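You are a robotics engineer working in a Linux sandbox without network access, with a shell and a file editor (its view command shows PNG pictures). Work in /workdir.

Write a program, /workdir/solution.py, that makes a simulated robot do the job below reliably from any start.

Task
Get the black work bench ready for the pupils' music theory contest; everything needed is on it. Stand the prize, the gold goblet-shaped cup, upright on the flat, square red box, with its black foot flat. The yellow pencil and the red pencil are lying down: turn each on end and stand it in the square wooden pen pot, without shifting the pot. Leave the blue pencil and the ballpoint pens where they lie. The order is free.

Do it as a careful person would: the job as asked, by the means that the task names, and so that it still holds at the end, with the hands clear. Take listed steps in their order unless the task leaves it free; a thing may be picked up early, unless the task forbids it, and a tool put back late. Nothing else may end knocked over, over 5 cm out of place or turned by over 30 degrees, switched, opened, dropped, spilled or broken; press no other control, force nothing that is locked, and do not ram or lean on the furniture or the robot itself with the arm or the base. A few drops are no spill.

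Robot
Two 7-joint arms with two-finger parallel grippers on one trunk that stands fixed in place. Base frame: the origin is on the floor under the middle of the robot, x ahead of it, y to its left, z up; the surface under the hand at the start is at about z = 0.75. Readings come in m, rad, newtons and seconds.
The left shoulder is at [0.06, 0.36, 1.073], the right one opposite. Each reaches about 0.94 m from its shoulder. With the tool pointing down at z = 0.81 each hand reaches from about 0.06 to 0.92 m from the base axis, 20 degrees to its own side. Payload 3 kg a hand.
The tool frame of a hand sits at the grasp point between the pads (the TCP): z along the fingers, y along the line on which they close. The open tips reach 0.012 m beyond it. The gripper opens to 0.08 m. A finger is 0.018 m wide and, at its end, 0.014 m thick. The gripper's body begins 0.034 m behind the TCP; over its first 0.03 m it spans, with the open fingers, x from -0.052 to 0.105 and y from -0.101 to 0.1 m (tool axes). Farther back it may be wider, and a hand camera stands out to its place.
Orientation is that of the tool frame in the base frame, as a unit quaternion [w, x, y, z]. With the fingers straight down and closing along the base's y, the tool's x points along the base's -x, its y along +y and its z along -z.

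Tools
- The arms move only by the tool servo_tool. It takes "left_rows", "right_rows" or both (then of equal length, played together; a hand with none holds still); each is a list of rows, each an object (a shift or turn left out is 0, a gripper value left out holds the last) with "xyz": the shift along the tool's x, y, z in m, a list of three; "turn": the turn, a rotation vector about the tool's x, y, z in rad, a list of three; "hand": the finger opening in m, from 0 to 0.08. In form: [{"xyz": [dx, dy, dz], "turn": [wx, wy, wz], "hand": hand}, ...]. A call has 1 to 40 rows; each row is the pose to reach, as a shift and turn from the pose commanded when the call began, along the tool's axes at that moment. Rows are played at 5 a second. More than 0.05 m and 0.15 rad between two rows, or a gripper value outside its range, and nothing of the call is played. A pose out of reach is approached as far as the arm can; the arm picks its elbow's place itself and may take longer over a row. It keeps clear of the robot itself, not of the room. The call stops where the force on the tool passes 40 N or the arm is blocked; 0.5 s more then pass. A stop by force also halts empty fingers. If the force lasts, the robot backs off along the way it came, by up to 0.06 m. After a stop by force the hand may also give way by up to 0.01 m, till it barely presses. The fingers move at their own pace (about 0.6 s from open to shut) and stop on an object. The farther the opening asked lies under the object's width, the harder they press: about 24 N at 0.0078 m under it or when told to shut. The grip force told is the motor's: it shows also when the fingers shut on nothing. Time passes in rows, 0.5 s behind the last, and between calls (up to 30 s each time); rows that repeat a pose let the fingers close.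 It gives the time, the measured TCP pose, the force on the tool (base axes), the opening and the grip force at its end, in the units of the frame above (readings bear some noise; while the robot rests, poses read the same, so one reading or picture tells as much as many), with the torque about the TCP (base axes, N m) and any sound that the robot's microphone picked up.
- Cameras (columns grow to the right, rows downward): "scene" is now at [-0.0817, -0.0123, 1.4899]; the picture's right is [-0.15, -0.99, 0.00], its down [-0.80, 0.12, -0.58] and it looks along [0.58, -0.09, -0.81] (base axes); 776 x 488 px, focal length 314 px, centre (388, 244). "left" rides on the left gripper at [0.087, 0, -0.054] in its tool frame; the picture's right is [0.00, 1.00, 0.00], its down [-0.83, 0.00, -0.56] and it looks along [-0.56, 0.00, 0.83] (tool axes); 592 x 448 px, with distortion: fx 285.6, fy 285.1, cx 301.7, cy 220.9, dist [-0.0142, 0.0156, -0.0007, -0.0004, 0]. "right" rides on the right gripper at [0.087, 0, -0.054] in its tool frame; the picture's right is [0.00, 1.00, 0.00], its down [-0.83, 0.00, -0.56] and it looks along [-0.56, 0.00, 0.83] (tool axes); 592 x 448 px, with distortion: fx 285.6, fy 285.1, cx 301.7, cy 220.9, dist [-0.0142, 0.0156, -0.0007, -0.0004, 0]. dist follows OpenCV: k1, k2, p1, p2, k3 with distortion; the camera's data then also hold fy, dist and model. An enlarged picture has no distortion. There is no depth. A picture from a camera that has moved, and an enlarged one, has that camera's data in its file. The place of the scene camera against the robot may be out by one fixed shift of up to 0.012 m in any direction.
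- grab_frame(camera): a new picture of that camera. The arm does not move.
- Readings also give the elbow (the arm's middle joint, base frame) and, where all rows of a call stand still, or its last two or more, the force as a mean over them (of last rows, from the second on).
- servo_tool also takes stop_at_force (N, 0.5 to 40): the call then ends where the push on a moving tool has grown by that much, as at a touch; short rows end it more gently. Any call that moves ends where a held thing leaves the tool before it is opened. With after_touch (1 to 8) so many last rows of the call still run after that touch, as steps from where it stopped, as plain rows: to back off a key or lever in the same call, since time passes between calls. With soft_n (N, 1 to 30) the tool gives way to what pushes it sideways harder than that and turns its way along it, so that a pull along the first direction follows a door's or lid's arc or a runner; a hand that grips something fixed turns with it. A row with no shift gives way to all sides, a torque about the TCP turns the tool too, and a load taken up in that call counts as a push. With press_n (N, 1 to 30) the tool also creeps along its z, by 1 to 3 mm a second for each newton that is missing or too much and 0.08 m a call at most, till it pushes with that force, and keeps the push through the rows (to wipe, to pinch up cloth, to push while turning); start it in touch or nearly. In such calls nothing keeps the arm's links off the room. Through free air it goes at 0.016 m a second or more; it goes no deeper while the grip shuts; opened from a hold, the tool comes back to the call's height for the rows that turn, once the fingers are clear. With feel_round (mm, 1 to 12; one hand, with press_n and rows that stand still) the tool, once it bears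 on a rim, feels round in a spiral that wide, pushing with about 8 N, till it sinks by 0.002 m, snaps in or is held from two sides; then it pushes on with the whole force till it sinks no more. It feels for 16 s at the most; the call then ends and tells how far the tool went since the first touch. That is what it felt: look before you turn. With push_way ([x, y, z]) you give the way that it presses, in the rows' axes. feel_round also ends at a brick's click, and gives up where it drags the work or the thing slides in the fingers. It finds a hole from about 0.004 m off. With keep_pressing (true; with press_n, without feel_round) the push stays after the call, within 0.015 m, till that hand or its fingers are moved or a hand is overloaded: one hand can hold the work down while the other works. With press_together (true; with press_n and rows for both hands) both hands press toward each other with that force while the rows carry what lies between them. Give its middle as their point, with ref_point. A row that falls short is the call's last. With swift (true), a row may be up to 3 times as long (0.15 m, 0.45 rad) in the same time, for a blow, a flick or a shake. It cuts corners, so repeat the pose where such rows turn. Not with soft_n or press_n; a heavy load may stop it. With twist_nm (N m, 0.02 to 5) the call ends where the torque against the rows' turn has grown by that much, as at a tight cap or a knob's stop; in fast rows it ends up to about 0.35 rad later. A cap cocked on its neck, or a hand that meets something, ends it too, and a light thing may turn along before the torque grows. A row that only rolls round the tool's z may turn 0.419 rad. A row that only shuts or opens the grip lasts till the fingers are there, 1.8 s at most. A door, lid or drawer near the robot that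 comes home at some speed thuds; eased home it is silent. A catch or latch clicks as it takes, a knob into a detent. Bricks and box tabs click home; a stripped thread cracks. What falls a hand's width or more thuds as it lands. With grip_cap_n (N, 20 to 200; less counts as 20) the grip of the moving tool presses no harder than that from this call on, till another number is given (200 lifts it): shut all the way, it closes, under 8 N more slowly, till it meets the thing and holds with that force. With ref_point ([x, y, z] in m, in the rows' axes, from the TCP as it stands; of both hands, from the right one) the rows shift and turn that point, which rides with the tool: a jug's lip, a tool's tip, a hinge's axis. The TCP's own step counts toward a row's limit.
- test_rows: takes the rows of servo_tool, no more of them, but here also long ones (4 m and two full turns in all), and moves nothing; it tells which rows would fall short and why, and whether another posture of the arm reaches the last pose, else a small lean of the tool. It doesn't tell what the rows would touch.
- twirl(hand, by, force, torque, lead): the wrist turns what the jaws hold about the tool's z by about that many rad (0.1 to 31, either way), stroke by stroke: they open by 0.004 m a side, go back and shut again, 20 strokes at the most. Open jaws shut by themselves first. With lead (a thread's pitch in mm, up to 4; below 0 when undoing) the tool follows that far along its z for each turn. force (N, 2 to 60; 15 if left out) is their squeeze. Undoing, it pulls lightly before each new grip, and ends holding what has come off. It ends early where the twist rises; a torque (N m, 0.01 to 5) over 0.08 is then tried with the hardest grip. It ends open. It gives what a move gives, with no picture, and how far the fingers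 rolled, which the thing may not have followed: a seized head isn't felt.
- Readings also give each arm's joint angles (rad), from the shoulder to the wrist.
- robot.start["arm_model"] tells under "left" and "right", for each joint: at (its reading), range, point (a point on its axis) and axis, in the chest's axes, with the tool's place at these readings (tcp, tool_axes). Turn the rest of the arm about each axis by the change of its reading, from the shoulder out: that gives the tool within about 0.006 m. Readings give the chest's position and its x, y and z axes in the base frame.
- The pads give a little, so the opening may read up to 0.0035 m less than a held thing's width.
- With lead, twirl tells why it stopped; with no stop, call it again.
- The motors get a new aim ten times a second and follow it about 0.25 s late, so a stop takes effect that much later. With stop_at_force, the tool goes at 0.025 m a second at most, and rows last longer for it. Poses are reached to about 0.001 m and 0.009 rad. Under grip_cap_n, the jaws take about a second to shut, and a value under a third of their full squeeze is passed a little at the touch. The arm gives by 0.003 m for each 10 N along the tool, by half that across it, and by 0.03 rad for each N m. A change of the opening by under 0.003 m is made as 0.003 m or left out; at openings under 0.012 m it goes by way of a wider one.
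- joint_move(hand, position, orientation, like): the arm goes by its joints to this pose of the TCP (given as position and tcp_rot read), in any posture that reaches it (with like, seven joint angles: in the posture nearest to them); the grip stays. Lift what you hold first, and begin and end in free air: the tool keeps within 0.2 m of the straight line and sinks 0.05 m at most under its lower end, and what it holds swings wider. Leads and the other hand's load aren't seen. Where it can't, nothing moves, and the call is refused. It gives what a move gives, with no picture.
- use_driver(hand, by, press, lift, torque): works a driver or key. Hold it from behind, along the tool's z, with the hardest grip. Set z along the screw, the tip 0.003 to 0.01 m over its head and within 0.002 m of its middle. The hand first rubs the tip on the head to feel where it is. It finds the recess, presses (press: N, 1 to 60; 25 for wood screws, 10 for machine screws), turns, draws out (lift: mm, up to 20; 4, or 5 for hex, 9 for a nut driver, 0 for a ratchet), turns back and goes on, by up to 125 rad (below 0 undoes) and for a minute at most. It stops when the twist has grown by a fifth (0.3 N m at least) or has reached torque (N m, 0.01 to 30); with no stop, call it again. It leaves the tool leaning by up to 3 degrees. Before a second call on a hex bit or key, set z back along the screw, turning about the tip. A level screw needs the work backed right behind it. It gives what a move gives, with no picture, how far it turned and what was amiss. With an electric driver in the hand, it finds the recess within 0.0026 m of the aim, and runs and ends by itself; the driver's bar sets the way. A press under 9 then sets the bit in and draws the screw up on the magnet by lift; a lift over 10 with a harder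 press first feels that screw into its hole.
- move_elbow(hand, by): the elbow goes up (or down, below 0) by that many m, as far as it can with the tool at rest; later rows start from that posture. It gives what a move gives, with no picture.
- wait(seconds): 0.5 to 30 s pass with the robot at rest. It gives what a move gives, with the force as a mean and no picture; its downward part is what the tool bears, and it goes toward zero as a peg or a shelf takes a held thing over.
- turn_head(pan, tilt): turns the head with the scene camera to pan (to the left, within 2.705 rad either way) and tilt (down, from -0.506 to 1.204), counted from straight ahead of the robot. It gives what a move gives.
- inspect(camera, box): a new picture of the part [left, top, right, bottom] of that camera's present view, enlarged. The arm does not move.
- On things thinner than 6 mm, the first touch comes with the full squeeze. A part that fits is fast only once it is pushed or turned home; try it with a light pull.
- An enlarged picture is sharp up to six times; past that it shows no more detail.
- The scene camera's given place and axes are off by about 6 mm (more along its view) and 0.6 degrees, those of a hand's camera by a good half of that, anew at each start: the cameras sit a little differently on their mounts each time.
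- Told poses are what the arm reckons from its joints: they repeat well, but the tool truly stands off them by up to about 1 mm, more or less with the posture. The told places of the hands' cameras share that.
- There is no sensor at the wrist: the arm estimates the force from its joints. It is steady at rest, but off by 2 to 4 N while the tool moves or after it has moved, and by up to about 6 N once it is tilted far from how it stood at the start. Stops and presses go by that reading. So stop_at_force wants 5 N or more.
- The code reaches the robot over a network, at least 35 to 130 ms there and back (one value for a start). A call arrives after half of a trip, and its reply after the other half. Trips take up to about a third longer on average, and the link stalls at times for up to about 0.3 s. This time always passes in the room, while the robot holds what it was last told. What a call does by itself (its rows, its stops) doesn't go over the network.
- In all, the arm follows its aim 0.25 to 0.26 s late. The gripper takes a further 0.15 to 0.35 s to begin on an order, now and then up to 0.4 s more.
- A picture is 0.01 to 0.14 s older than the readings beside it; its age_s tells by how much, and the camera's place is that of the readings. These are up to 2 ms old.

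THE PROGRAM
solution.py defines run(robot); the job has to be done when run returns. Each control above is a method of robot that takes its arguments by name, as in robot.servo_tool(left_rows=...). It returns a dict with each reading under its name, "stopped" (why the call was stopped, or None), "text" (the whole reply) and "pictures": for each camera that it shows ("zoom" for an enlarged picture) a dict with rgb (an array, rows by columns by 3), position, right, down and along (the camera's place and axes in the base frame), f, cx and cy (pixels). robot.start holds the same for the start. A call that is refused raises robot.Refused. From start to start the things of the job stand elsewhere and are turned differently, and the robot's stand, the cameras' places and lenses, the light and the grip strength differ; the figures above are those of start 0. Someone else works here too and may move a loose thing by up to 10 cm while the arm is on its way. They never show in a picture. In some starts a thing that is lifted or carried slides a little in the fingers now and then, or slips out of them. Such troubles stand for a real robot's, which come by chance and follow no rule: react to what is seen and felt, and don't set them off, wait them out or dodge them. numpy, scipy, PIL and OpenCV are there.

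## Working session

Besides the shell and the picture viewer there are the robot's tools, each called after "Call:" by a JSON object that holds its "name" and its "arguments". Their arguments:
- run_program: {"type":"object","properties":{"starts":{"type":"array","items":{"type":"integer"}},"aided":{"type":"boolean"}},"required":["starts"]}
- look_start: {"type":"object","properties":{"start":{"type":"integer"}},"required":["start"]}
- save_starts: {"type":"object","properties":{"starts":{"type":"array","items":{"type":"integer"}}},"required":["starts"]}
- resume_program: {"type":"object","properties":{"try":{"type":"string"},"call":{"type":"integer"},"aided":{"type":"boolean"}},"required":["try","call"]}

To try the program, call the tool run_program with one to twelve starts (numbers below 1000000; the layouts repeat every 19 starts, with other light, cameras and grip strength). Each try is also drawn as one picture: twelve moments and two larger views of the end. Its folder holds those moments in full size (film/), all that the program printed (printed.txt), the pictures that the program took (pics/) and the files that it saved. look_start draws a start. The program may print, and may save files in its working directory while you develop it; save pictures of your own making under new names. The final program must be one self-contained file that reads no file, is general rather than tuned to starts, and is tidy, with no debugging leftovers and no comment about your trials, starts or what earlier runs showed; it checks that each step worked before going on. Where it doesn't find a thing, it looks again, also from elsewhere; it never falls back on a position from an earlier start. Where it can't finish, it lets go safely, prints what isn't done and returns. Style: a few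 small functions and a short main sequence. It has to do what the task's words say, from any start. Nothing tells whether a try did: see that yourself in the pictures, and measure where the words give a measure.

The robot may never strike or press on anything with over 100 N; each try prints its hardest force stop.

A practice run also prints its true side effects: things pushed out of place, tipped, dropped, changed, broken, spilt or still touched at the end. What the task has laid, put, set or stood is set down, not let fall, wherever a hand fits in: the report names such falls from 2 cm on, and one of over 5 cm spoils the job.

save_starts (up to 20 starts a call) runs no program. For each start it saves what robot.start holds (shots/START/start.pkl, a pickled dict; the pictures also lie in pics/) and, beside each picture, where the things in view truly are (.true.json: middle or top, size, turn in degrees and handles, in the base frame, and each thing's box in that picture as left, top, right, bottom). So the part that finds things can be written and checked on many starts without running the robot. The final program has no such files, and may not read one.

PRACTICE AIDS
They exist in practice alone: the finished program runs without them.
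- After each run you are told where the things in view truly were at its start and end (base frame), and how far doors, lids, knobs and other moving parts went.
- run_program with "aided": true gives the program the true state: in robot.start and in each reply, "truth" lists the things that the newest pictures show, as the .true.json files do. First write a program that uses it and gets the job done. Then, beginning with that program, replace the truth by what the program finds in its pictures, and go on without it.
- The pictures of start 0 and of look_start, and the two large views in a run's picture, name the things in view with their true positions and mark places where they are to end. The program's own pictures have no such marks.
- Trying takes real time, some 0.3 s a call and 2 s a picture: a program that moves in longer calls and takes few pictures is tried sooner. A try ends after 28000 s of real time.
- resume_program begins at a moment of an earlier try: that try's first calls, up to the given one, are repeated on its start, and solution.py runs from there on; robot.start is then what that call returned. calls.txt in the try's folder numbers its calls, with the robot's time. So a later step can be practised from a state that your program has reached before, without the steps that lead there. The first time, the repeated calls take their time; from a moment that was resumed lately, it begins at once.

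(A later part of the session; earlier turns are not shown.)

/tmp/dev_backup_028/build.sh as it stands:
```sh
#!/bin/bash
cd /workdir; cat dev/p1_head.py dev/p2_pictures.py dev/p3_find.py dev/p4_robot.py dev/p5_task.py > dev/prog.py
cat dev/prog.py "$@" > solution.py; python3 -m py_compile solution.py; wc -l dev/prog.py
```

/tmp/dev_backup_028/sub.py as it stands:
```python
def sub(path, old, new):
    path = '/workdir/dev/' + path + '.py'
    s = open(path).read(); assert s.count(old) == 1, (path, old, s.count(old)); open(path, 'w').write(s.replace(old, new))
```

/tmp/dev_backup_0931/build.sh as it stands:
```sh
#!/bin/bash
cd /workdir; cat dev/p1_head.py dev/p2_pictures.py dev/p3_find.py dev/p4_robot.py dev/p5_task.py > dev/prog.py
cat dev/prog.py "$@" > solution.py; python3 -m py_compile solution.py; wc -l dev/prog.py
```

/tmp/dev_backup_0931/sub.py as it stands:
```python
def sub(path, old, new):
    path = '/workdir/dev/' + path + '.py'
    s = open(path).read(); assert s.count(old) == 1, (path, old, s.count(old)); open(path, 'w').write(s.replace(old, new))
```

Call:
{"name": "run_program", "arguments": {"starts": [70011,70012,70013,70014,70015,70016,70017,70018,70019,70020]}}

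```text
start 70011: the program ran to its end; ended at 268 s after 161 calls; force stops 0; side effects: none; picture: runs/030_start70011/film.png
truly, at the start (base frame, m): cup trophy middle [0.509, -0.083, 0.85], turned 14.0 degrees; medal box middle [0.44, -0.295, 0.767], turned 75.0 degrees; pencil middle [0.76, 0.202, 0.754], turned -6.0 degrees; pen pot top [0.59, 0.08, 0.755], turned 0.0 degrees; pencil middle [0.76, 0.167, 0.754], turned -2.0 degrees; battery tester test key middle [0.713, -0.17, 0.774], slid to -0.0 (shut 0.0, open 0.003); mobile phone home key middle [0.716, -0.307, 0.759], slid to -0.0 (shut 0.0, open 0.001); battery tester middle [0.748, -0.17, 0.761], turned -90.0 degrees; mobile phone middle [0.78, -0.3, 0.754], turned -84.0 degrees; battery tester bay spring middle [0.78, -0.145, 0.768], slid to -0.0 (shut 0.0, open 0.003); label printer power key middle [0.724, -0.444, 0.776], slid to -0.0 (shut 0.0, open 0.003); label printer letter z key middle [0.749, -0.442, 0.776], slid to -0.0 (shut 0.0, open 0.003); air conditioner remote battery cover middle [0.704, -0.01, 0.78], turned to 0.0 degrees (shut 0.0, open 115.0); label printer letter a key middle [0.767, -0.437, 0.776], slid to -0.0 (shut 0.0, open 0.003); label printer letter x key middle [0.749, -0.459, 0.776], slid to -0.0 (shut 0.0, open 0.003); label printer letter q key middle [0.785, -0.432, 0.776], slid to -0.0 (shut 0.0, open 0.003)
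truly, at the end (base frame, m): cup trophy middle [0.437, -0.295, 0.885], turned 13.0 degrees; medal box middle [0.441, -0.295, 0.767], turned 75.0 degrees; pencil middle [0.623, 0.113, 0.835], turned -128.0 degrees; pencil middle [0.557, 0.113, 0.835], turned -49.0 degrees; label printer power key middle [0.724, -0.444, 0.776], slid to -0.0 (shut 0.0, open 0.003); label printer letter z key middle [0.749, -0.442, 0.776], slid to -0.0 (shut 0.0, open 0.003); label printer letter a key middle [0.767, -0.437, 0.776], slid to -0.0 (shut 0.0, open 0.003); mobile phone home key middle [0.716, -0.307, 0.759], slid to -0.0 (shut 0.0, open 0.001); label printer letter q key middle [0.785, -0.432, 0.776], slid to -0.0 (shut 0.0, open 0.003); label printer clear key middle [0.724, -0.49, 0.776], slid to -0.0 (shut 0.0, open 0.003); mobile phone middle [0.78, -0.3, 0.754], turned -84.0 degrees; battery tester test key middle [0.713, -0.17, 0.774], slid to -0.0 (shut 0.0, open 0.003); label printer battery cover middle [0.851, -0.455, 0.782], turned to 0.0 degrees (shut 0.0, open 115.0); label printer print key middle [0.724, -0.565, 0.776], slid to -0.0 (shut 0.0, open 0.003); label printer middle [0.812, -0.51, 0.771], turned -90.0 degrees; battery tester middle [0.748, -0.17, 0.761], turned -90.0 degrees
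truly, parts that move: battery tester test key slides from 0 (shut) to 3 (open) mm: -0 at the start, -0 to -0 on the way, -0 at the end; mobile phone home key slides from 0 (shut) to 1 (open) mm: -0 at the start, -0 to -0 on the way, -0 at the end; battery tester bay spring slides from 0 (shut) to 3 (open) mm: -0 at the start, -0 to -0 on the way, -0 at the end; label printer power key slides from 0 (shut) to 3 (open) mm: -0 at the start, -0 to -0 on the way, -0 at the end; label printer letter z key slides from 0 (shut) to 3 (open) mm: -0 at the start, -0 to -0 on the way, -0 at the end; air conditioner remote battery cover turns from 0 (shut) to 115 (open) degrees: 0 at the start, 0 to 0 on the way, 0 at the end; label printer letter a key slides from 0 (shut) to 3 (open) mm: -0 at the start, -0 to -0 on the way, -0 at the end; label printer letter x key slides from 0 (shut) to 3 (open) mm: -0 at the start, -0 to -0 on the way, -0 at the end
While placing the red pencil: the planned grasp no longer fits the red pencil
All in place.

start 70012: the program ran to its end; ended at 198 s after 129 calls; force stops 0; side effects: none; picture: runs/030_start70012/film.png
truly, at the start (base frame, m): cup trophy middle [0.41, -0.208, 0.85], turned -38.0 degrees; medal box middle [0.57, -0.372, 0.767], turned 92.0 degrees; pencil middle [0.71, 0.202, 0.754], turned -6.0 degrees; pen pot top [0.54, 0.08, 0.755], turned 0.0 degrees; pencil middle [0.71, 0.167, 0.754], turned -2.0 degrees; mobile phone home key middle [0.666, -0.307, 0.759], slid to -0.0 (shut 0.0, open 0.001); label printer power key middle [0.674, -0.444, 0.776], slid to -0.0 (shut 0.0, open 0.003); battery tester test key middle [0.663, -0.17, 0.774], slid to -0.0 (shut 0.0, open 0.003); label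 printer letter z key middle [0.699, -0.442, 0.776], slid to -0.0 (shut 0.0, open 0.003); pen pot middle [0.54, 0.08, 0.795], turned 0.0 degrees; label printer letter x key middle [0.699, -0.459, 0.776], slid to -0.0 (shut 0.0, open 0.003); label printer letter a key middle [0.717, -0.437, 0.776], slid to -0.0 (shut 0.0, open 0.003); label printer clear key middle [0.674, -0.49, 0.776], slid to -0.0 (shut 0.0, open 0.003); mobile phone middle [0.73, -0.3, 0.754], turned -84.0 degrees; label printer letter s key middle [0.717, -0.454, 0.776], slid to -0.0 (shut 0.0, open 0.003); label printer letter c key middle [0.699, -0.476, 0.776], slid to -0.0 (shut 0.0, open 0.003)
truly, at the end (base frame, m): cup trophy middle [0.566, -0.372, 0.885], turned -40.0 degrees; medal box middle [0.57, -0.373, 0.767], turned 92.0 degrees; pencil middle [0.57, 0.113, 0.835], turned -110.0 degrees; pen pot top [0.54, 0.08, 0.755], turned 0.0 degrees; pencil middle [0.507, 0.113, 0.834], turned -51.0 degrees; label printer power key middle [0.674, -0.444, 0.776], slid to -0.0 (shut 0.0, open 0.003); label printer letter z key middle [0.699, -0.442, 0.776], slid to -0.0 (shut 0.0, open 0.003); label printer letter a key middle [0.717, -0.437, 0.776], slid to -0.0 (shut 0.0, open 0.003); label printer letter q key middle [0.735, -0.432, 0.776], slid to -0.0 (shut 0.0, open 0.003); label printer letter s key middle [0.717, -0.454, 0.776], slid to -0.0 (shut 0.0, open 0.003); label printer letter w key middle [0.735, -0.449, 0.776], slid to -0.0 (shut 0.0, open 0.003); mobile phone home key middle [0.666, -0.307, 0.759], slid to -0.0 (shut 0.0, open 0.001); label printer clear key middle [0.674, -0.49, 0.776], slid to -0.0 (shut 0.0, open 0.003); mobile phone middle [0.73, -0.3, 0.754], turned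 -84.0 degrees; label printer battery cover middle [0.801, -0.455, 0.782], turned to 0.0 degrees (shut 0.0, open 115.0); battery tester test key middle [0.663, -0.17, 0.774], slid to -0.0 (shut 0.0, open 0.003)
truly, parts that move: mobile phone home key slides from 0 (shut) to 1 (open) mm: -0 at the start, -0 to -0 on the way, -0 at the end; label printer power key slides from 0 (shut) to 3 (open) mm: -0 at the start, -0 to -0 on the way, -0 at the end; battery tester test key slides from 0 (shut) to 3 (open) mm: -0 at the start, -0 to -0 on the way, -0 at the end; label printer letter z key slides from 0 (shut) to 3 (open) mm: -0 at the start, -0 to -0 on the way, -0 at the end; label printer letter x key slides from 0 (shut) to 3 (open) mm: -0 at the start, -0 to -0 on the way, -0 at the end; label printer letter a key slides from 0 (shut) to 3 (open) mm: -0 at the start, -0 to -0 on the way, -0 at the end; label printer clear key slides from 0 (shut) to 3 (open) mm: -0 at the start, -0 to -0 on the way, -0 at the end; label printer letter s key slides from 0 (shut) to 3 (open) mm: -0 at the start, -0 to -0 on the way, -0 at the end
All in place.

start 70013: the program ran to its end; ended at 199 s after 123 calls; force stops 0; side effects: none; picture: runs/030_start70013/film.png
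truly, at the start (base frame, m): cup trophy middle [0.684, -0.183, 0.85], turned 66.0 degrees; medal box middle [0.487, -0.197, 0.767], turned 179.0 degrees; pencil middle [0.81, 0.202, 0.754], turned -6.0 degrees; pencil middle [0.81, 0.167, 0.754], turned -2.0 degrees; pen pot middle [0.64, 0.08, 0.795], turned 0.0 degrees; battery tester test key middle [0.763, -0.17, 0.774], slid to -0.0 (shut 0.0, open 0.003); air conditioner remote battery cover middle [0.754, -0.01, 0.78], turned to 0.0 degrees (shut 0.0, open 115.0); pencil middle [0.81, 0.132, 0.754], turned 2.0 degrees; battery tester middle [0.798, -0.17, 0.761], turned -90.0 degrees; mobile phone home key middle [0.766, -0.307, 0.759], slid to -0.0 (shut 0.0, open 0.001); air conditioner remote timer key middle [0.802, -0.026, 0.774], slid to -0.0 (shut 0.0, open 0.003); air conditioner remote cooler key middle [0.802, 0.006, 0.774], slid to -0.0 (shut 0.0, open 0.003); air conditioner remote swing key middle [0.826, -0.026, 0.774], slid to -0.0 (shut 0.0, open 0.003)
truly, at the end (base frame, m): cup trophy middle [0.485, -0.197, 0.885], turned 65.0 degrees; medal box middle [0.487, -0.197, 0.767], turned 179.0 degrees; pencil middle [0.673, 0.113, 0.835], turned -127.0 degrees; pencil middle [0.607, 0.113, 0.835], turned -46.0 degrees; label printer power key middle [0.774, -0.444, 0.776], slid to -0.0 (shut 0.0, open 0.003); label printer letter z key middle [0.799, -0.442, 0.776], slid to -0.0 (shut 0.0, open 0.003); mobile phone home key middle [0.766, -0.307, 0.759], slid to -0.0 (shut 0.0, open 0.001); label printer clear key middle [0.774, -0.49, 0.776], slid to -0.0 (shut 0.0, open 0.003); label printer letter a key middle [0.817, -0.437, 0.776], slid to -0.0 (shut 0.0, open 0.003); label printer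 letter s key middle [0.817, -0.454, 0.776], slid to -0.0 (shut 0.0, open 0.003); label printer letter q key middle [0.835, -0.432, 0.776], slid to -0.0 (shut 0.0, open 0.003); label printer letter w key middle [0.835, -0.449, 0.776], slid to -0.0 (shut 0.0, open 0.003); battery tester test key middle [0.763, -0.17, 0.774], slid to -0.0 (shut 0.0, open 0.003); mobile phone middle [0.83, -0.3, 0.754], turned -84.0 degrees; label printer print key middle [0.774, -0.565, 0.776], slid to -0.0 (shut 0.0, open 0.003); label printer battery cover middle [0.901, -0.455, 0.782], turned to 0.0 degrees (shut 0.0, open 115.0)
truly, parts that move: battery tester test key slides from 0 (shut) to 3 (open) mm: -0 at the start, -0 to -0 on the way, -0 at the end; air conditioner remote battery cover turns from 0 (shut) to 115 (open) degrees: 0 at the start, 0 to 0 on the way, 0 at the end; mobile phone home key slides from 0 (shut) to 1 (open) mm: -0 at the start, -0 to -0 on the way, -0 at the end; air conditioner remote timer key slides from 0 (shut) to 3 (open) mm: -0 at the start, -0 to -0 on the way, -0 at the end; air conditioner remote cooler key slides from 0 (shut) to 3 (open) mm: -0 at the start, -0 to -0 on the way, -0 at the end; air conditioner remote swing key slides from 0 (shut) to 3 (open) mm: -0 at the start, -0 to -0 on the way, -0 at the end; label printer power key slides from 0 (shut) to 3 (open) mm: -0 at the start, -0 to -0 on the way, -0 at the end; label printer letter z key slides from 0 (shut) to 3 (open) mm: -0 at the start, -0 to -0 on the way, -0 at the end
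All in place.

start 70014: the program ran to its end; ended at 196 s after 123 calls; force stops 0; side effects: none; picture: runs/030_start70014/film.png
truly, at the start (base frame, m): cup trophy middle [0.413, -0.003, 0.85], turned 39.0 degrees; medal box middle [0.391, -0.248, 0.767], turned -68.0 degrees; pencil middle [0.71, 0.202, 0.754], turned -6.0 degrees; pen pot top [0.54, 0.08, 0.755], turned 0.0 degrees; pencil middle [0.71, 0.167, 0.754], turned -2.0 degrees; battery tester test key middle [0.663, -0.17, 0.774], slid to -0.0 (shut 0.0, open 0.003); mobile phone home key middle [0.666, -0.307, 0.759], slid to -0.0 (shut 0.0, open 0.001); pen pot middle [0.54, 0.08, 0.795], turned 0.0 degrees; battery tester middle [0.698, -0.17, 0.761], turned -90.0 degrees; mobile phone middle [0.73, -0.3, 0.754], turned -84.0 degrees; battery tester bay spring middle [0.73, -0.145, 0.768], slid to -0.0 (shut 0.0, open 0.003); label printer power key middle [0.674, -0.444, 0.776], slid to -0.0 (shut 0.0, open 0.003); label printer letter z key middle [0.699, -0.442, 0.776], slid to -0.0 (shut 0.0, open 0.003); label printer letter a key middle [0.717, -0.437, 0.776], slid to -0.0 (shut 0.0, open 0.003); label printer letter q key middle [0.735, -0.432, 0.776], slid to -0.0 (shut 0.0, open 0.003); label printer letter x key middle [0.699, -0.459, 0.776], slid to -0.0 (shut 0.0, open 0.003)
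truly, at the end (base frame, m): cup trophy middle [0.387, -0.249, 0.885], turned 39.0 degrees; medal box middle [0.391, -0.248, 0.767], turned -68.0 degrees; pencil middle [0.573, 0.113, 0.835], turned -132.0 degrees; pen pot top [0.54, 0.08, 0.755], turned 0.0 degrees; pencil middle [0.507, 0.107, 0.835], turned -20.0 degrees; label printer power key middle [0.674, -0.444, 0.776], slid to -0.0 (shut 0.0, open 0.003); label printer letter z key middle [0.699, -0.442, 0.776], slid to -0.0 (shut 0.0, open 0.003); label printer letter a key middle [0.717, -0.437, 0.776], slid to -0.0 (shut 0.0, open 0.003); label printer letter q key middle [0.735, -0.432, 0.776], slid to -0.0 (shut 0.0, open 0.003); label printer letter s key middle [0.717, -0.454, 0.776], slid to -0.0 (shut 0.0, open 0.003); label printer letter w key middle [0.735, -0.449, 0.776], slid to -0.0 (shut 0.0, open 0.003); mobile phone home key middle [0.666, -0.307, 0.759], slid to -0.0 (shut 0.0, open 0.001); label printer clear key middle [0.674, -0.49, 0.776], slid to -0.0 (shut 0.0, open 0.003); mobile phone middle [0.73, -0.3, 0.754], turned -84.0 degrees; label printer battery cover middle [0.801, -0.455, 0.782], turned to 0.0 degrees (shut 0.0, open 115.0); battery tester test key middle [0.663, -0.17, 0.774], slid to -0.0 (shut 0.0, open 0.003)
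truly, parts that move: battery tester test key slides from 0 (shut) to 3 (open) mm: -0 at the start, -0 to -0 on the way, -0 at the end; mobile phone home key slides from 0 (shut) to 1 (open) mm: -0 at the start, -0 to -0 on the way, -0 at the end; battery tester bay spring slides from 0 (shut) to 3 (open) mm: -0 at the start, -0 to -0 on the way, -0 at the end; label printer power key slides from 0 (shut) to 3 (open) mm: -0 at the start, -0 to -0 on the way, -0 at the end; label printer letter z key slides from 0 (shut) to 3 (open) mm: -0 at the start, -0 to -0 on the way, -0 at the end; label printer letter a key slides from 0 (shut) to 3 (open) mm: -0 at the start, -0 to -0 on the way, -0 at the end; label printer letter q key slides from 0 (shut) to 3 (open) mm: -0 at the start, -0 to -0 on the way, -0 at the end; label printer letter x key slides from 0 (shut) to 3 (open) mm: -0 at the start, -0 to -0 on the way, -0 at the end
All in place.

start 70015: the program ran to its end; ended at 194 s after 122 calls; force stops 0; side effects: none; picture: runs/030_start70015/film.png
truly, at the start (base frame, m): cup trophy middle [0.576, -0.12, 0.85], turned 92.0 degrees; medal box middle [0.609, -0.304, 0.767], turned -135.0 degrees; pencil middle [0.76, 0.202, 0.754], turned -6.0 degrees; pencil middle [0.76, 0.167, 0.754], turned -2.0 degrees; pen pot middle [0.59, 0.08, 0.795], turned 0.0 degrees; battery tester test key middle [0.713, -0.17, 0.774], slid to -0.0 (shut 0.0, open 0.003); mobile phone home key middle [0.716, -0.307, 0.759], slid to -0.0 (shut 0.0, open 0.001); pencil middle [0.76, 0.132, 0.754], turned 2.0 degrees; battery tester middle [0.748, -0.17, 0.761], turned -90.0 degrees; air conditioner remote battery cover middle [0.704, -0.01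, 0.78], turned to 0.0 degrees (shut 0.0, open 115.0); mobile phone middle [0.78, -0.3, 0.754], turned -84.0 degrees; air conditioner remote timer key middle [0.752, -0.026, 0.774], slid to -0.0 (shut 0.0, open 0.003); air conditioner remote cooler key middle [0.752, 0.006, 0.774], slid to -0.0 (shut 0.0, open 0.003); label printer power key middle [0.724, -0.444, 0.776], slid to -0.0 (shut 0.0, open 0.003)
truly, at the end (base frame, m): cup trophy middle [0.605, -0.303, 0.885], turned 92.0 degrees; medal box middle [0.609, -0.304, 0.767], turned -135.0 degrees; pencil middle [0.623, 0.113, 0.835], turned -137.0 degrees; pencil middle [0.557, 0.108, 0.835], turned -16.0 degrees; label printer power key middle [0.724, -0.444, 0.776], slid to -0.0 (shut 0.0, open 0.003); label printer letter z key middle [0.749, -0.442, 0.776], slid to -0.0 (shut 0.0, open 0.003); label printer letter a key middle [0.767, -0.437, 0.776], slid to -0.0 (shut 0.0, open 0.003); mobile phone home key middle [0.716, -0.307, 0.759], slid to -0.0 (shut 0.0, open 0.001); label printer letter q key middle [0.785, -0.432, 0.776], slid to -0.0 (shut 0.0, open 0.003); label printer clear key middle [0.724, -0.49, 0.776], slid to -0.0 (shut 0.0, open 0.003); mobile phone middle [0.78, -0.3, 0.754], turned -84.0 degrees; battery tester test key middle [0.713, -0.17, 0.774], slid to -0.0 (shut 0.0, open 0.003); label printer battery cover middle [0.851, -0.455, 0.782], turned to 0.0 degrees (shut 0.0, open 115.0); label printer print key middle [0.724, -0.565, 0.776], slid to -0.0 (shut 0.0, open 0.003); label printer middle [0.812, -0.51, 0.771], turned -90.0 degrees; battery tester middle [0.748, -0.17, 0.761], turned -90.0 degrees
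truly, parts that move: battery tester test key slides from 0 (shut) to 3 (open) mm: -0 at the start, -0 to -0 on the way, -0 at the end; mobile phone home key slides from 0 (shut) to 1 (open) mm: -0 at the start, -0 to -0 on the way, -0 at the end; air conditioner remote battery cover turns from 0 (shut) to 115 (open) degrees: 0 at the start, 0 to 0 on the way, 0 at the end; air conditioner remote timer key slides from 0 (shut) to 3 (open) mm: -0 at the start, -0 to -0 on the way, -0 at the end; air conditioner remote cooler key slides from 0 (shut) to 3 (open) mm: -0 at the start, -0 to -0 on the way, -0 at the end; label printer power key slides from 0 (shut) to 3 (open) mm: -0 at the start, -0 to -0 on the way, -0 at the end; label printer letter z key slides from 0 (shut) to 3 (open) mm: -0 at the start, -0 to -0 on the way, -0 at the end; label printer letter a key slides from 0 (shut) to 3 (open) mm: -0 at the start, -0 to -0 on the way, -0 at the end
All in place.

start 70016: the program ran to its end; ended at 288 s after 175 calls; force stops 0; side effects: none; picture: runs/030_start70016/film.png
truly, at the start (base frame, m): cup trophy middle [0.494, -0.011, 0.85], turned -154.0 degrees; medal box middle [0.541, -0.335, 0.767], turned 4.0 degrees; pencil middle [0.76, 0.252, 0.754], turned -6.0 degrees; pencil middle [0.76, 0.217, 0.754], turned -2.0 degrees; pen pot middle [0.59, 0.13, 0.795], turned 0.0 degrees; battery tester test key middle [0.713, -0.12, 0.774], slid to -0.0 (shut 0.0, open 0.003); air conditioner remote battery cover middle [0.704, 0.04, 0.78], turned to 0.0 degrees (shut 0.0, open 115.0); pencil middle [0.76, 0.182, 0.754], turned 2.0 degrees; mobile phone home key middle [0.716, -0.257, 0.759], slid to -0.0 (shut 0.0,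 open 0.001); air conditioner remote cooler key middle [0.752, 0.056, 0.774], slid to -0.0 (shut 0.0, open 0.003); battery tester middle [0.748, -0.12, 0.761], turned -90.0 degrees
truly, at the end (base frame, m): cup trophy middle [0.538, -0.335, 0.885], turned -151.0 degrees; medal box middle [0.541, -0.335, 0.767], turned 4.0 degrees; pencil middle [0.623, 0.156, 0.835], turned -162.0 degrees; pencil middle [0.571, 0.104, 0.827], turned 98.0 degrees; label printer power key middle [0.724, -0.394, 0.776], slid to -0.0 (shut 0.0, open 0.003); label printer letter z key middle [0.749, -0.392, 0.776], slid to -0.0 (shut 0.0, open 0.003); label printer letter x key middle [0.749, -0.409, 0.776], slid to -0.0 (shut 0.0, open 0.003); label printer clear key middle [0.724, -0.44, 0.776], slid to -0.0 (shut 0.0, open 0.003); label printer letter a key middle [0.767, -0.387, 0.776], slid to -0.0 (shut 0.0, open 0.003); label printer letter c key middle [0.749, -0.426, 0.776], slid to -0.0 (shut 0.0, open 0.003); label printer letter s key middle [0.767, -0.404, 0.776], slid to -0.0 (shut 0.0, open 0.003); label printer letter v key middle [0.749, -0.443, 0.776], slid to -0.0 (shut 0.0, open 0.003); label printer letter d key middle [0.767, -0.421, 0.776], slid to -0.0 (shut 0.0, open 0.003); label printer letter q key middle [0.785, -0.382, 0.776], slid to -0.0 (shut 0.0, open 0.003); label printer letter w key middle [0.785, -0.399, 0.776], slid to -0.0 (shut 0.0, open 0.003); label printer letter f key middle [0.767, -0.438, 0.776], slid to -0.0 (shut 0.0, open 0.003)
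truly, parts that move: battery tester test key slides from 0 (shut) to 3 (open) mm: -0 at the start, -0 to -0 on the way, -0 at the end; air conditioner remote battery cover turns from 0 (shut) to 115 (open) degrees: 0 at the start, 0 to 0 on the way, 0 at the end; mobile phone home key slides from 0 (shut) to 1 (open) mm: -0 at the start, -0 to -0 on the way, -0 at the end; air conditioner remote cooler key slides from 0 (shut) to 3 (open) mm: -0 at the start, -0 to -0 on the way, -0 at the end; label printer power key slides from 0 (shut) to 3 (open) mm: -0 at the start, -0 to -0 on the way, -0 at the end; label printer letter z key slides from 0 (shut) to 3 (open) mm: -0 at the start, -0 to -0 on the way, -0 at the end; label printer letter x key slides from 0 (shut) to 3 (open) mm: -0 at the start, -0 to -0 on the way, -0 at the end; label printer clear key slides from 0 (shut) to 3 (open) mm: -0 at the start, -0 to -0 on the way, -0 at the end
While placing the red pencil: stopped in row 12 (left hand): the held thing left the tool; the commanded pose is now the measured one
While placing the red pencil: stopped in row 5 (left hand): the held thing left the tool; the commanded pose is now the measured one
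All in place.

start 70017: the program ran to its end; ended at 261 s after 160 calls; force stops 0; side effects: none; picture: runs/030_start70017/film.png
truly, at the start (base frame, m): cup trophy middle [0.625, -0.112, 0.85], turned -175.0 degrees; medal box middle [0.455, -0.067, 0.767], turned 70.0 degrees; pencil middle [0.76, 0.152, 0.754], turned -6.0 degrees; pencil middle [0.76, 0.117, 0.754], turned -2.0 degrees; battery tester test key middle [0.713, -0.22, 0.774], slid to -0.0 (shut 0.0, open 0.003); pen pot middle [0.59, 0.03, 0.795], turned 0.0 degrees; air conditioner remote battery cover middle [0.704, -0.06, 0.78], turned to 0.0 degrees (shut 0.0, open 115.0); battery tester middle [0.748, -0.22, 0.761], turned -90.0 degrees; mobile phone home key middle [0.716, -0.357, 0.759], slid to -0.0 (shut 0.0, open 0.001); air conditioner remote timer key middle [0.752, -0.076, 0.774], slid to -0.0 (shut 0.0, open 0.003); air conditioner remote cooler key middle [0.752, -0.044, 0.774], slid to -0.0 (shut 0.0, open 0.003); air conditioner remote swing key middle [0.776, -0.076, 0.774], slid to -0.0 (shut 0.0, open 0.003); air conditioner remote middle [0.77, -0.06, 0.761], turned -90.0 degrees; mobile phone middle [0.78, -0.35, 0.754], turned -84.0 degrees; air conditioner remote warmer key middle [0.776, -0.044, 0.774], slid to -0.0 (shut 0.0, open 0.003); air conditioner remote mode key middle [0.8, -0.076, 0.774], slid to -0.0 (shut 0.0, open 0.003)
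truly, at the end (base frame, m): cup trophy middle [0.452, -0.067, 0.885], turned -171.0 degrees; medal box middle [0.455, -0.067, 0.767], turned 70.0 degrees; pencil middle [0.623, 0.063, 0.835], turned -125.0 degrees; pencil middle [0.557, 0.063, 0.834], turned 137.0 degrees; mobile phone home key middle [0.716, -0.357, 0.759], slid to -0.0 (shut 0.0, open 0.001); battery tester test key middle [0.713, -0.22, 0.774], slid to -0.0 (shut 0.0, open 0.003); mobile phone middle [0.78, -0.35, 0.754], turned -84.0 degrees; battery tester middle [0.748, -0.22, 0.761], turned -90.0 degrees; battery tester bay spring middle [0.78, -0.195, 0.768], slid to -0.0 (shut 0.0, open 0.003); label printer battery cover middle [0.851, -0.505, 0.782], turned to 0.0 degrees (shut 0.0, open 115.0); headphones middle [0.622, 0.595, 0.77], turned 100.0 degrees; label printer print key middle [0.724, -0.615, 0.776], slid to -0.0 (shut 0.0, open 0.003); label printer middle [0.812, -0.56, 0.771], turned -90.0 degrees
truly, parts that move: battery tester test key slides from 0 (shut) to 3 (open) mm: -0 at the start, -0 to -0 on the way, -0 at the end; air conditioner remote battery cover turns from 0 (shut) to 115 (open) degrees: 0 at the start, 0 to 0 on the way, 0 at the end; mobile phone home key slides from 0 (shut) to 1 (open) mm: -0 at the start, -0 to -0 on the way, -0 at the end; air conditioner remote timer key slides from 0 (shut) to 3 (open) mm: -0 at the start, -0 to -0 on the way, -0 at the end; air conditioner remote cooler key slides from 0 (shut) to 3 (open) mm: -0 at the start, -0 to -0 on the way, -0 at the end; air conditioner remote swing key slides from 0 (shut) to 3 (open) mm: -0 at the start, -0 to -0 on the way, -0 at the end; air conditioner remote warmer key slides from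 0 (shut) to 3 (open) mm: -0 at the start, -0 to -0 on the way, -0 at the end; air conditioner remote mode key slides from 0 (shut) to 3 (open) mm: -0 at the start, -0 to -0 on the way, -0 at the end
While placing the red pencil: the planned grasp no longer fits the red pencil
All in place.

start 70018: the program ran to its end; ended at 198 s after 124 calls; force stops 0; side effects: none; picture: runs/030_start70018/film.png
truly, at the start (base frame, m): cup trophy middle [0.576, -0.104, 0.85], turned -153.0 degrees; medal box middle [0.508, -0.267, 0.767], turned 85.0 degrees; pencil middle [0.76, 0.152, 0.754], turned -6.0 degrees; pen pot top [0.59, 0.03, 0.755], turned 0.0 degrees; pencil middle [0.76, 0.117, 0.754], turned -2.0 degrees; battery tester test key middle [0.713, -0.22, 0.774], slid to -0.0 (shut 0.0, open 0.003); mobile phone home key middle [0.716, -0.357, 0.759], slid to -0.0 (shut 0.0, open 0.001); battery tester middle [0.748, -0.22, 0.761], turned -90.0 degrees; battery tester bay spring middle [0.78, -0.195, 0.768], slid to -0.0 (shut 0.0, open 0.003); mobile phone middle [0.78, -0.35, 0.754], turned -84.0 degrees; air conditioner remote battery cover middle [0.704, -0.06, 0.78], turned to 0.0 degrees (shut 0.0, open 115.0); label printer power key middle [0.724, -0.494, 0.776], slid to -0.0 (shut 0.0, open 0.003); pen pot middle [0.59, 0.03, 0.795], turned 0.0 degrees; label printer letter z key middle [0.749, -0.492, 0.776], slid to -0.0 (shut 0.0, open 0.003); air conditioner remote timer key middle [0.752, -0.076, 0.774], slid to -0.0 (shut 0.0, open 0.003); label printer letter a key middle [0.767, -0.487, 0.776], slid to -0.0 (shut 0.0, open 0.003)
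truly, at the end (base frame, m): cup trophy middle [0.503, -0.268, 0.885], turned -153.0 degrees; medal box middle [0.508, -0.267, 0.767], turned 85.0 degrees; pencil middle [0.623, 0.063, 0.835], turned -133.0 degrees; pen pot top [0.59, 0.03, 0.755], turned 0.0 degrees; pencil middle [0.557, 0.057, 0.835], turned -16.0 degrees; mobile phone home key middle [0.716, -0.357, 0.759], slid to -0.0 (shut 0.0, open 0.001); label printer power key middle [0.724, -0.494, 0.776], slid to -0.0 (shut 0.0, open 0.003); battery tester test key middle [0.713, -0.22, 0.774], slid to -0.0 (shut 0.0, open 0.003); mobile phone middle [0.78, -0.35, 0.754], turned -84.0 degrees; label printer clear key middle [0.724, -0.54, 0.776], slid to -0.0 (shut 0.0, open 0.003); battery tester middle [0.748, -0.22, 0.761], turned -90.0 degrees; battery tester bay spring middle [0.78, -0.195, 0.768], slid to -0.0 (shut 0.0, open 0.003); label printer battery cover middle [0.851, -0.505, 0.782], turned to 0.0 degrees (shut 0.0, open 115.0); headphones middle [0.622, 0.595, 0.77], turned 100.0 degrees; label printer print key middle [0.724, -0.615, 0.776], slid to -0.0 (shut 0.0, open 0.003); label printer middle [0.812, -0.56, 0.771], turned -90.0 degrees
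truly, parts that move: battery tester test key slides from 0 (shut) to 3 (open) mm: -0 at the start, -0 to -0 on the way, -0 at the end; mobile phone home key slides from 0 (shut) to 1 (open) mm: -0 at the start, -0 to -0 on the way, -0 at the end; battery tester bay spring slides from 0 (shut) to 3 (open) mm: -0 at the start, -0 to -0 on the way, -0 at the end; air conditioner remote battery cover turns from 0 (shut) to 115 (open) degrees: 0 at the start, 0 to 0 on the way, 0 at the end; label printer power key slides from 0 (shut) to 3 (open) mm: -0 at the start, -0 to -0 on the way, -0 at the end; label printer letter z key slides from 0 (shut) to 3 (open) mm: -0 at the start, -0 to -0 on the way, -0 at the end; air conditioner remote timer key slides from 0 (shut) to 3 (open) mm: -0 at the start, -0 to -0 on the way, -0 at the end; label printer letter a key slides from 0 (shut) to 3 (open) mm: -0 at the start, -0 to -0 on the way, -0 at the end
All in place.

start 70019: the program ran to its end; ended at 206 s after 125 calls; force stops 0; side effects: none; picture: runs/030_start70019/film.png
truly, at the start (base frame, m): cup trophy middle [0.652, -0.22, 0.85], turned -108.0 degrees; medal box middle [0.491, -0.254, 0.767], turned -3.0 degrees; pencil middle [0.81, 0.252, 0.754], turned -6.0 degrees; pen pot top [0.64, 0.13, 0.755], turned 0.0 degrees; pencil middle [0.81, 0.217, 0.754], turned -2.0 degrees; pen pot middle [0.64, 0.13, 0.795], turned 0.0 degrees; battery tester test key middle [0.763, -0.12, 0.774], slid to -0.0 (shut 0.0, open 0.003); label printer power key middle [0.774, -0.394, 0.776], slid to -0.0 (shut 0.0, open 0.003); battery tester middle [0.798, -0.12, 0.761], turned -90.0 degrees; label printer letter z key middle [0.799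, -0.392, 0.776], slid to -0.0 (shut 0.0, open 0.003); mobile phone middle [0.83, -0.25, 0.754], turned -84.0 degrees; label printer clear key middle [0.774, -0.44, 0.776], slid to -0.0 (shut 0.0, open 0.003); label printer letter x key middle [0.799, -0.409, 0.776], slid to -0.0 (shut 0.0, open 0.003); label printer letter a key middle [0.817, -0.387, 0.776], slid to -0.0 (shut 0.0, open 0.003); label printer letter c key middle [0.799, -0.426, 0.776], slid to -0.0 (shut 0.0, open 0.003); air conditioner remote battery cover middle [0.754, 0.04, 0.78], turned to 0.0 degrees (shut 0.0, open 115.0)
truly, at the end (base frame, m): cup trophy middle [0.488, -0.254, 0.885], turned -109.0 degrees; medal box middle [0.491, -0.254, 0.767], turned -3.0 degrees; pencil middle [0.673, 0.163, 0.835], turned -134.0 degrees; pencil middle [0.607, 0.163, 0.835], turned -52.0 degrees; label printer power key middle [0.774, -0.394, 0.776], slid to -0.0 (shut 0.0, open 0.003); label printer clear key middle [0.774, -0.44, 0.776], slid to -0.0 (shut 0.0, open 0.003); label printer letter z key middle [0.799, -0.392, 0.776], slid to -0.0 (shut 0.0, open 0.003); label printer letter x key middle [0.799, -0.409, 0.776], slid to -0.0 (shut 0.0, open 0.003); label printer letter c key middle [0.799, -0.426, 0.776], slid to -0.0 (shut 0.0, open 0.003); label printer letter a key middle [0.817, -0.387, 0.776], slid to -0.0 (shut 0.0, open 0.003); label printer letter v key middle [0.799, -0.443, 0.776], slid to -0.0 (shut 0.0, open 0.003); label printer letter s key middle [0.817, -0.404, 0.776], slid to -0.0 (shut 0.0, open 0.003); label printer letter d key middle [0.817, -0.421, 0.776], slid to -0.0 (shut 0.0, open 0.003); label printer letter b key middle [0.799, -0.46, 0.776], slid to -0.0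 (shut 0.0, open 0.003); label printer letter f key middle [0.817, -0.438, 0.776], slid to -0.0 (shut 0.0, open 0.003); label printer letter q key middle [0.835, -0.382, 0.776], slid to -0.0 (shut 0.0, open 0.003)
truly, parts that move: battery tester test key slides from 0 (shut) to 3 (open) mm: -0 at the start, -0 to -0 on the way, -0 at the end; label printer power key slides from 0 (shut) to 3 (open) mm: -0 at the start, -0 to -0 on the way, -0 at the end; label printer letter z key slides from 0 (shut) to 3 (open) mm: -0 at the start, -0 to -0 on the way, -0 at the end; label printer clear key slides from 0 (shut) to 3 (open) mm: -0 at the start, -0 to -0 on the way, -0 at the end; label printer letter x key slides from 0 (shut) to 3 (open) mm: -0 at the start, -0 to -0 on the way, -0 at the end; label printer letter a key slides from 0 (shut) to 3 (open) mm: -0 at the start, -0 to -0 on the way, -0 at the end; label printer letter c key slides from 0 (shut) to 3 (open) mm: -0 at the start, -0 to -0 on the way, -0 at the end; air conditioner remote battery cover turns from 0 (shut) to 115 (open) degrees: 0 at the start, 0 to 0 on the way, 0 at the end
All in place.

start 70020: the program ran to its end; ended at 491 s after 286 calls; force stops 0; side effects: none; picture: runs/030_start70020/film.png
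truly, at the start (base frame, m): cup trophy middle [0.444, -0.221, 0.85], turned -68.0 degrees; medal box middle [0.608, -0.102, 0.767], turned 148.0 degrees; pencil middle [0.76, 0.202, 0.754], turned -6.0 degrees; pen pot top [0.59, 0.08, 0.755], turned 0.0 degrees; pencil middle [0.76, 0.167, 0.754], turned -2.0 degrees; battery tester test key middle [0.713, -0.17, 0.774], slid to -0.0 (shut 0.0, open 0.003); mobile phone home key middle [0.716, -0.307, 0.759], slid to -0.0 (shut 0.0, open 0.001); battery tester middle [0.748, -0.17, 0.761], turned -90.0 degrees; label printer power key middle [0.724, -0.444, 0.776], slid to -0.0 (shut 0.0, open 0.003); mobile phone middle [0.78, -0.3, 0.754], turned -84.0 degrees; label printer letter z key middle [0.749, -0.442, 0.776], slid to -0.0 (shut 0.0, open 0.003); pen pot middle [0.59, 0.08, 0.795], turned 0.0 degrees; battery tester bay spring middle [0.78, -0.145, 0.768], slid to -0.0 (shut 0.0, open 0.003); label printer letter a key middle [0.767, -0.437, 0.776], slid to -0.0 (shut 0.0, open 0.003); label printer letter x key middle [0.749, -0.459, 0.776], slid to -0.0 (shut 0.0, open 0.003); label printer clear key middle [0.724, -0.49, 0.776], slid to -0.0 (shut 0.0, open 0.003)
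truly, at the end (base frame, m): cup trophy middle [0.604, -0.102, 0.885], turned -68.0 degrees; medal box middle [0.608, -0.102, 0.767], turned 148.0 degrees; pencil middle [0.557, 0.113, 0.834], turned -60.0 degrees; pencil middle [0.623, 0.113, 0.835], turned -143.0 degrees; label printer power key middle [0.724, -0.444, 0.776], slid to -0.0 (shut 0.0, open 0.003); label printer letter z key middle [0.749, -0.442, 0.776], slid to -0.0 (shut 0.0, open 0.003); label printer letter a key middle [0.767, -0.437, 0.776], slid to -0.0 (shut 0.0, open 0.003); label printer letter x key middle [0.749, -0.459, 0.776], slid to -0.0 (shut 0.0, open 0.003); mobile phone home key middle [0.716, -0.307, 0.759], slid to -0.0 (shut 0.0, open 0.001); label printer letter s key middle [0.767, -0.454, 0.776], slid to -0.0 (shut 0.0, open 0.003); label printer letter q key middle [0.785, -0.432, 0.776], slid to -0.0 (shut 0.0, open 0.003); label printer clear key middle [0.724, -0.49, 0.776], slid to -0.0 (shut 0.0, open 0.003); label printer letter c key middle [0.749, -0.476, 0.776], slid to -0.0 (shut 0.0, open 0.003); label printer letter w key middle [0.785, -0.449, 0.776], slid to -0.0 (shut 0.0, open 0.003); label printer letter d key middle [0.767, -0.471, 0.776], slid to -0.0 (shut 0.0, open 0.003); label printer letter v key middle [0.749, -0.493, 0.776], slid to -0.0 (shut 0.0, open 0.003)
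truly, parts that move: battery tester test key slides from 0 (shut) to 3 (open) mm: -0 at the start, -0 to -0 on the way, -0 at the end; mobile phone home key slides from 0 (shut) to 1 (open) mm: -0 at the start, -0 to -0 on the way, -0 at the end; label printer power key slides from 0 (shut) to 3 (open) mm: -0 at the start, -0 to -0 on the way, -0 at the end; label printer letter z key slides from 0 (shut) to 3 (open) mm: -0 at the start, -0 to -0 on the way, -0 at the end; battery tester bay spring slides from 0 (shut) to 3 (open) mm: -0 at the start, -0 to -0 on the way, -0 at the end; label printer letter a key slides from 0 (shut) to 3 (open) mm: -0 at the start, -0 to -0 on the way, -0 at the end; label printer letter x key slides from 0 (shut) to 3 (open) mm: -0 at the start, -0 to -0 on the way, -0 at the end; label printer clear key slides from 0 (shut) to 3 (open) mm: -0 at the start, -0 to -0 on the way, -0 at the end
While placing the yellow pencil: the planned grasp no longer fits the yellow pencil
While placing the yellow pencil: stopped in row 19 (left hand): the held thing left the tool; the commanded pose is now the measured one
While placing the yellow pencil: the yellow pencil is not in view
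While placing the yellow pencil: stopped in row 18 (left hand): the held thing left the tool; the commanded pose is now the measured one
While placing the yellow pencil: the yellow pencil is not seen in its place
All in place.
```

```bash
cd /workdir && ls runs/030_start70016 runs/030_start70016/film | head -40; sed -n '128,150p' runs/030_start70016/calls.txt | tr '\n' ';'; echo; ls runs/030_start70016/pics | tail -30 | tr '\n' ' '
```

```text
runs/030_start70016:
calls.txt
film
film.png
pics
printed.txt
solution.py

runs/030_start70016/film:
00_0s.png
01_22s.png
02_53s.png
03_70s.png
04_90s.png
05_108s.png
06_120s.png
07_145s.png
08_174s.png
09_209s.png
10_248s.png
11_288s.png
128 209.2 s inspect;129 212.9 s servo_tool;130 212.9 s inspect;131 216.6 s servo_tool;132 216.6 s inspect;133 220.1 s servo_tool;134 220.1 s inspect;135 220.3 s inspect;136 230.0 s servo_tool;137 230.1 s test_rows;138 230.2 s test_rows;139 231.6 s servo_tool;140 234.9 s servo_tool;141 234.9 s inspect;142 235.1 s inspect;143 235.3 s inspect;144 236.9 s servo_tool;145 242.5 s servo_tool;146 242.6 s inspect;147 242.8 s inspect;148 242.9 s inspect;149 244.5 s servo_tool;150 247.1 s servo_tool;
169_zoom.json 169_zoom.png 170_zoom.json 170_zoom.png 171_zoom.json 171_zoom.png 174_zoom.json 174_zoom.png 175_zoom.json 175_zoom.png 176_zoom.json 176_zoom.png 190_zoom.json 190_zoom.png 192_zoom.json 192_zoom.png 194_zoom.json 194_zoom.png 196_zoom.json 196_zoom.png 199_zoom.json 199_zoom.png 201_zoom.json 201_zoom.png 203_zoom.json 203_zoom.png 205_zoom.json 205_zoom.png 206_zoom.json 206_zoom.png 
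```

View /workdir/runs/030_start70016/film.png

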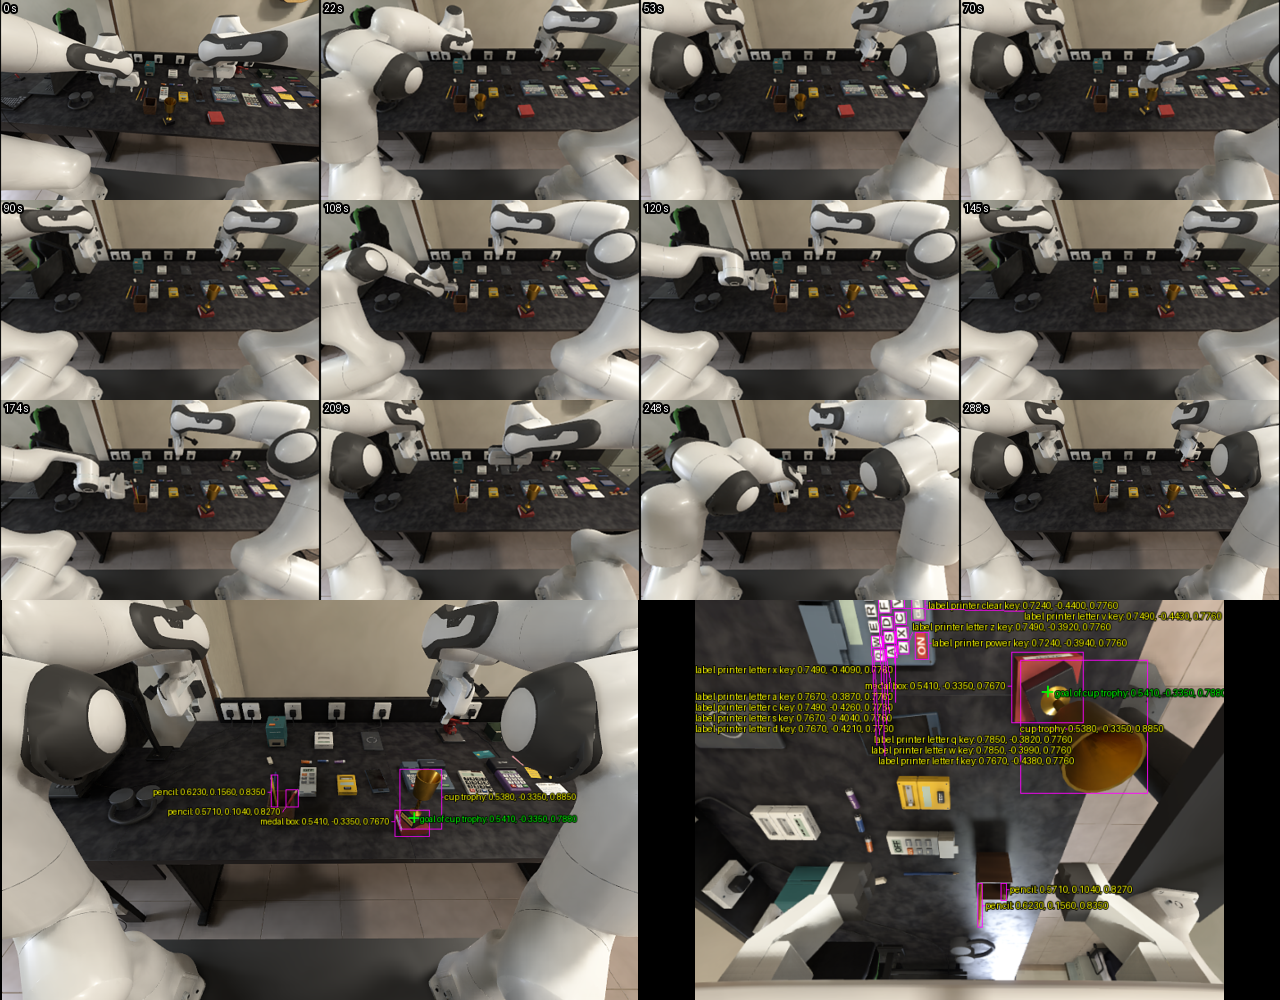

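```bash
cd /workdir && python3 - <<'EOF'
import sys; sys.path.insert(0, '/workdir/dev')
from sub import sub
sub('p5_task', '(32 if rig.attempts[name] < 4 else 55)', '(21 if rig.attempts[name] < 7 else 55)')
EOF
dev/build.sh dev/wrap.py
```

```text
915 dev/prog.py
```

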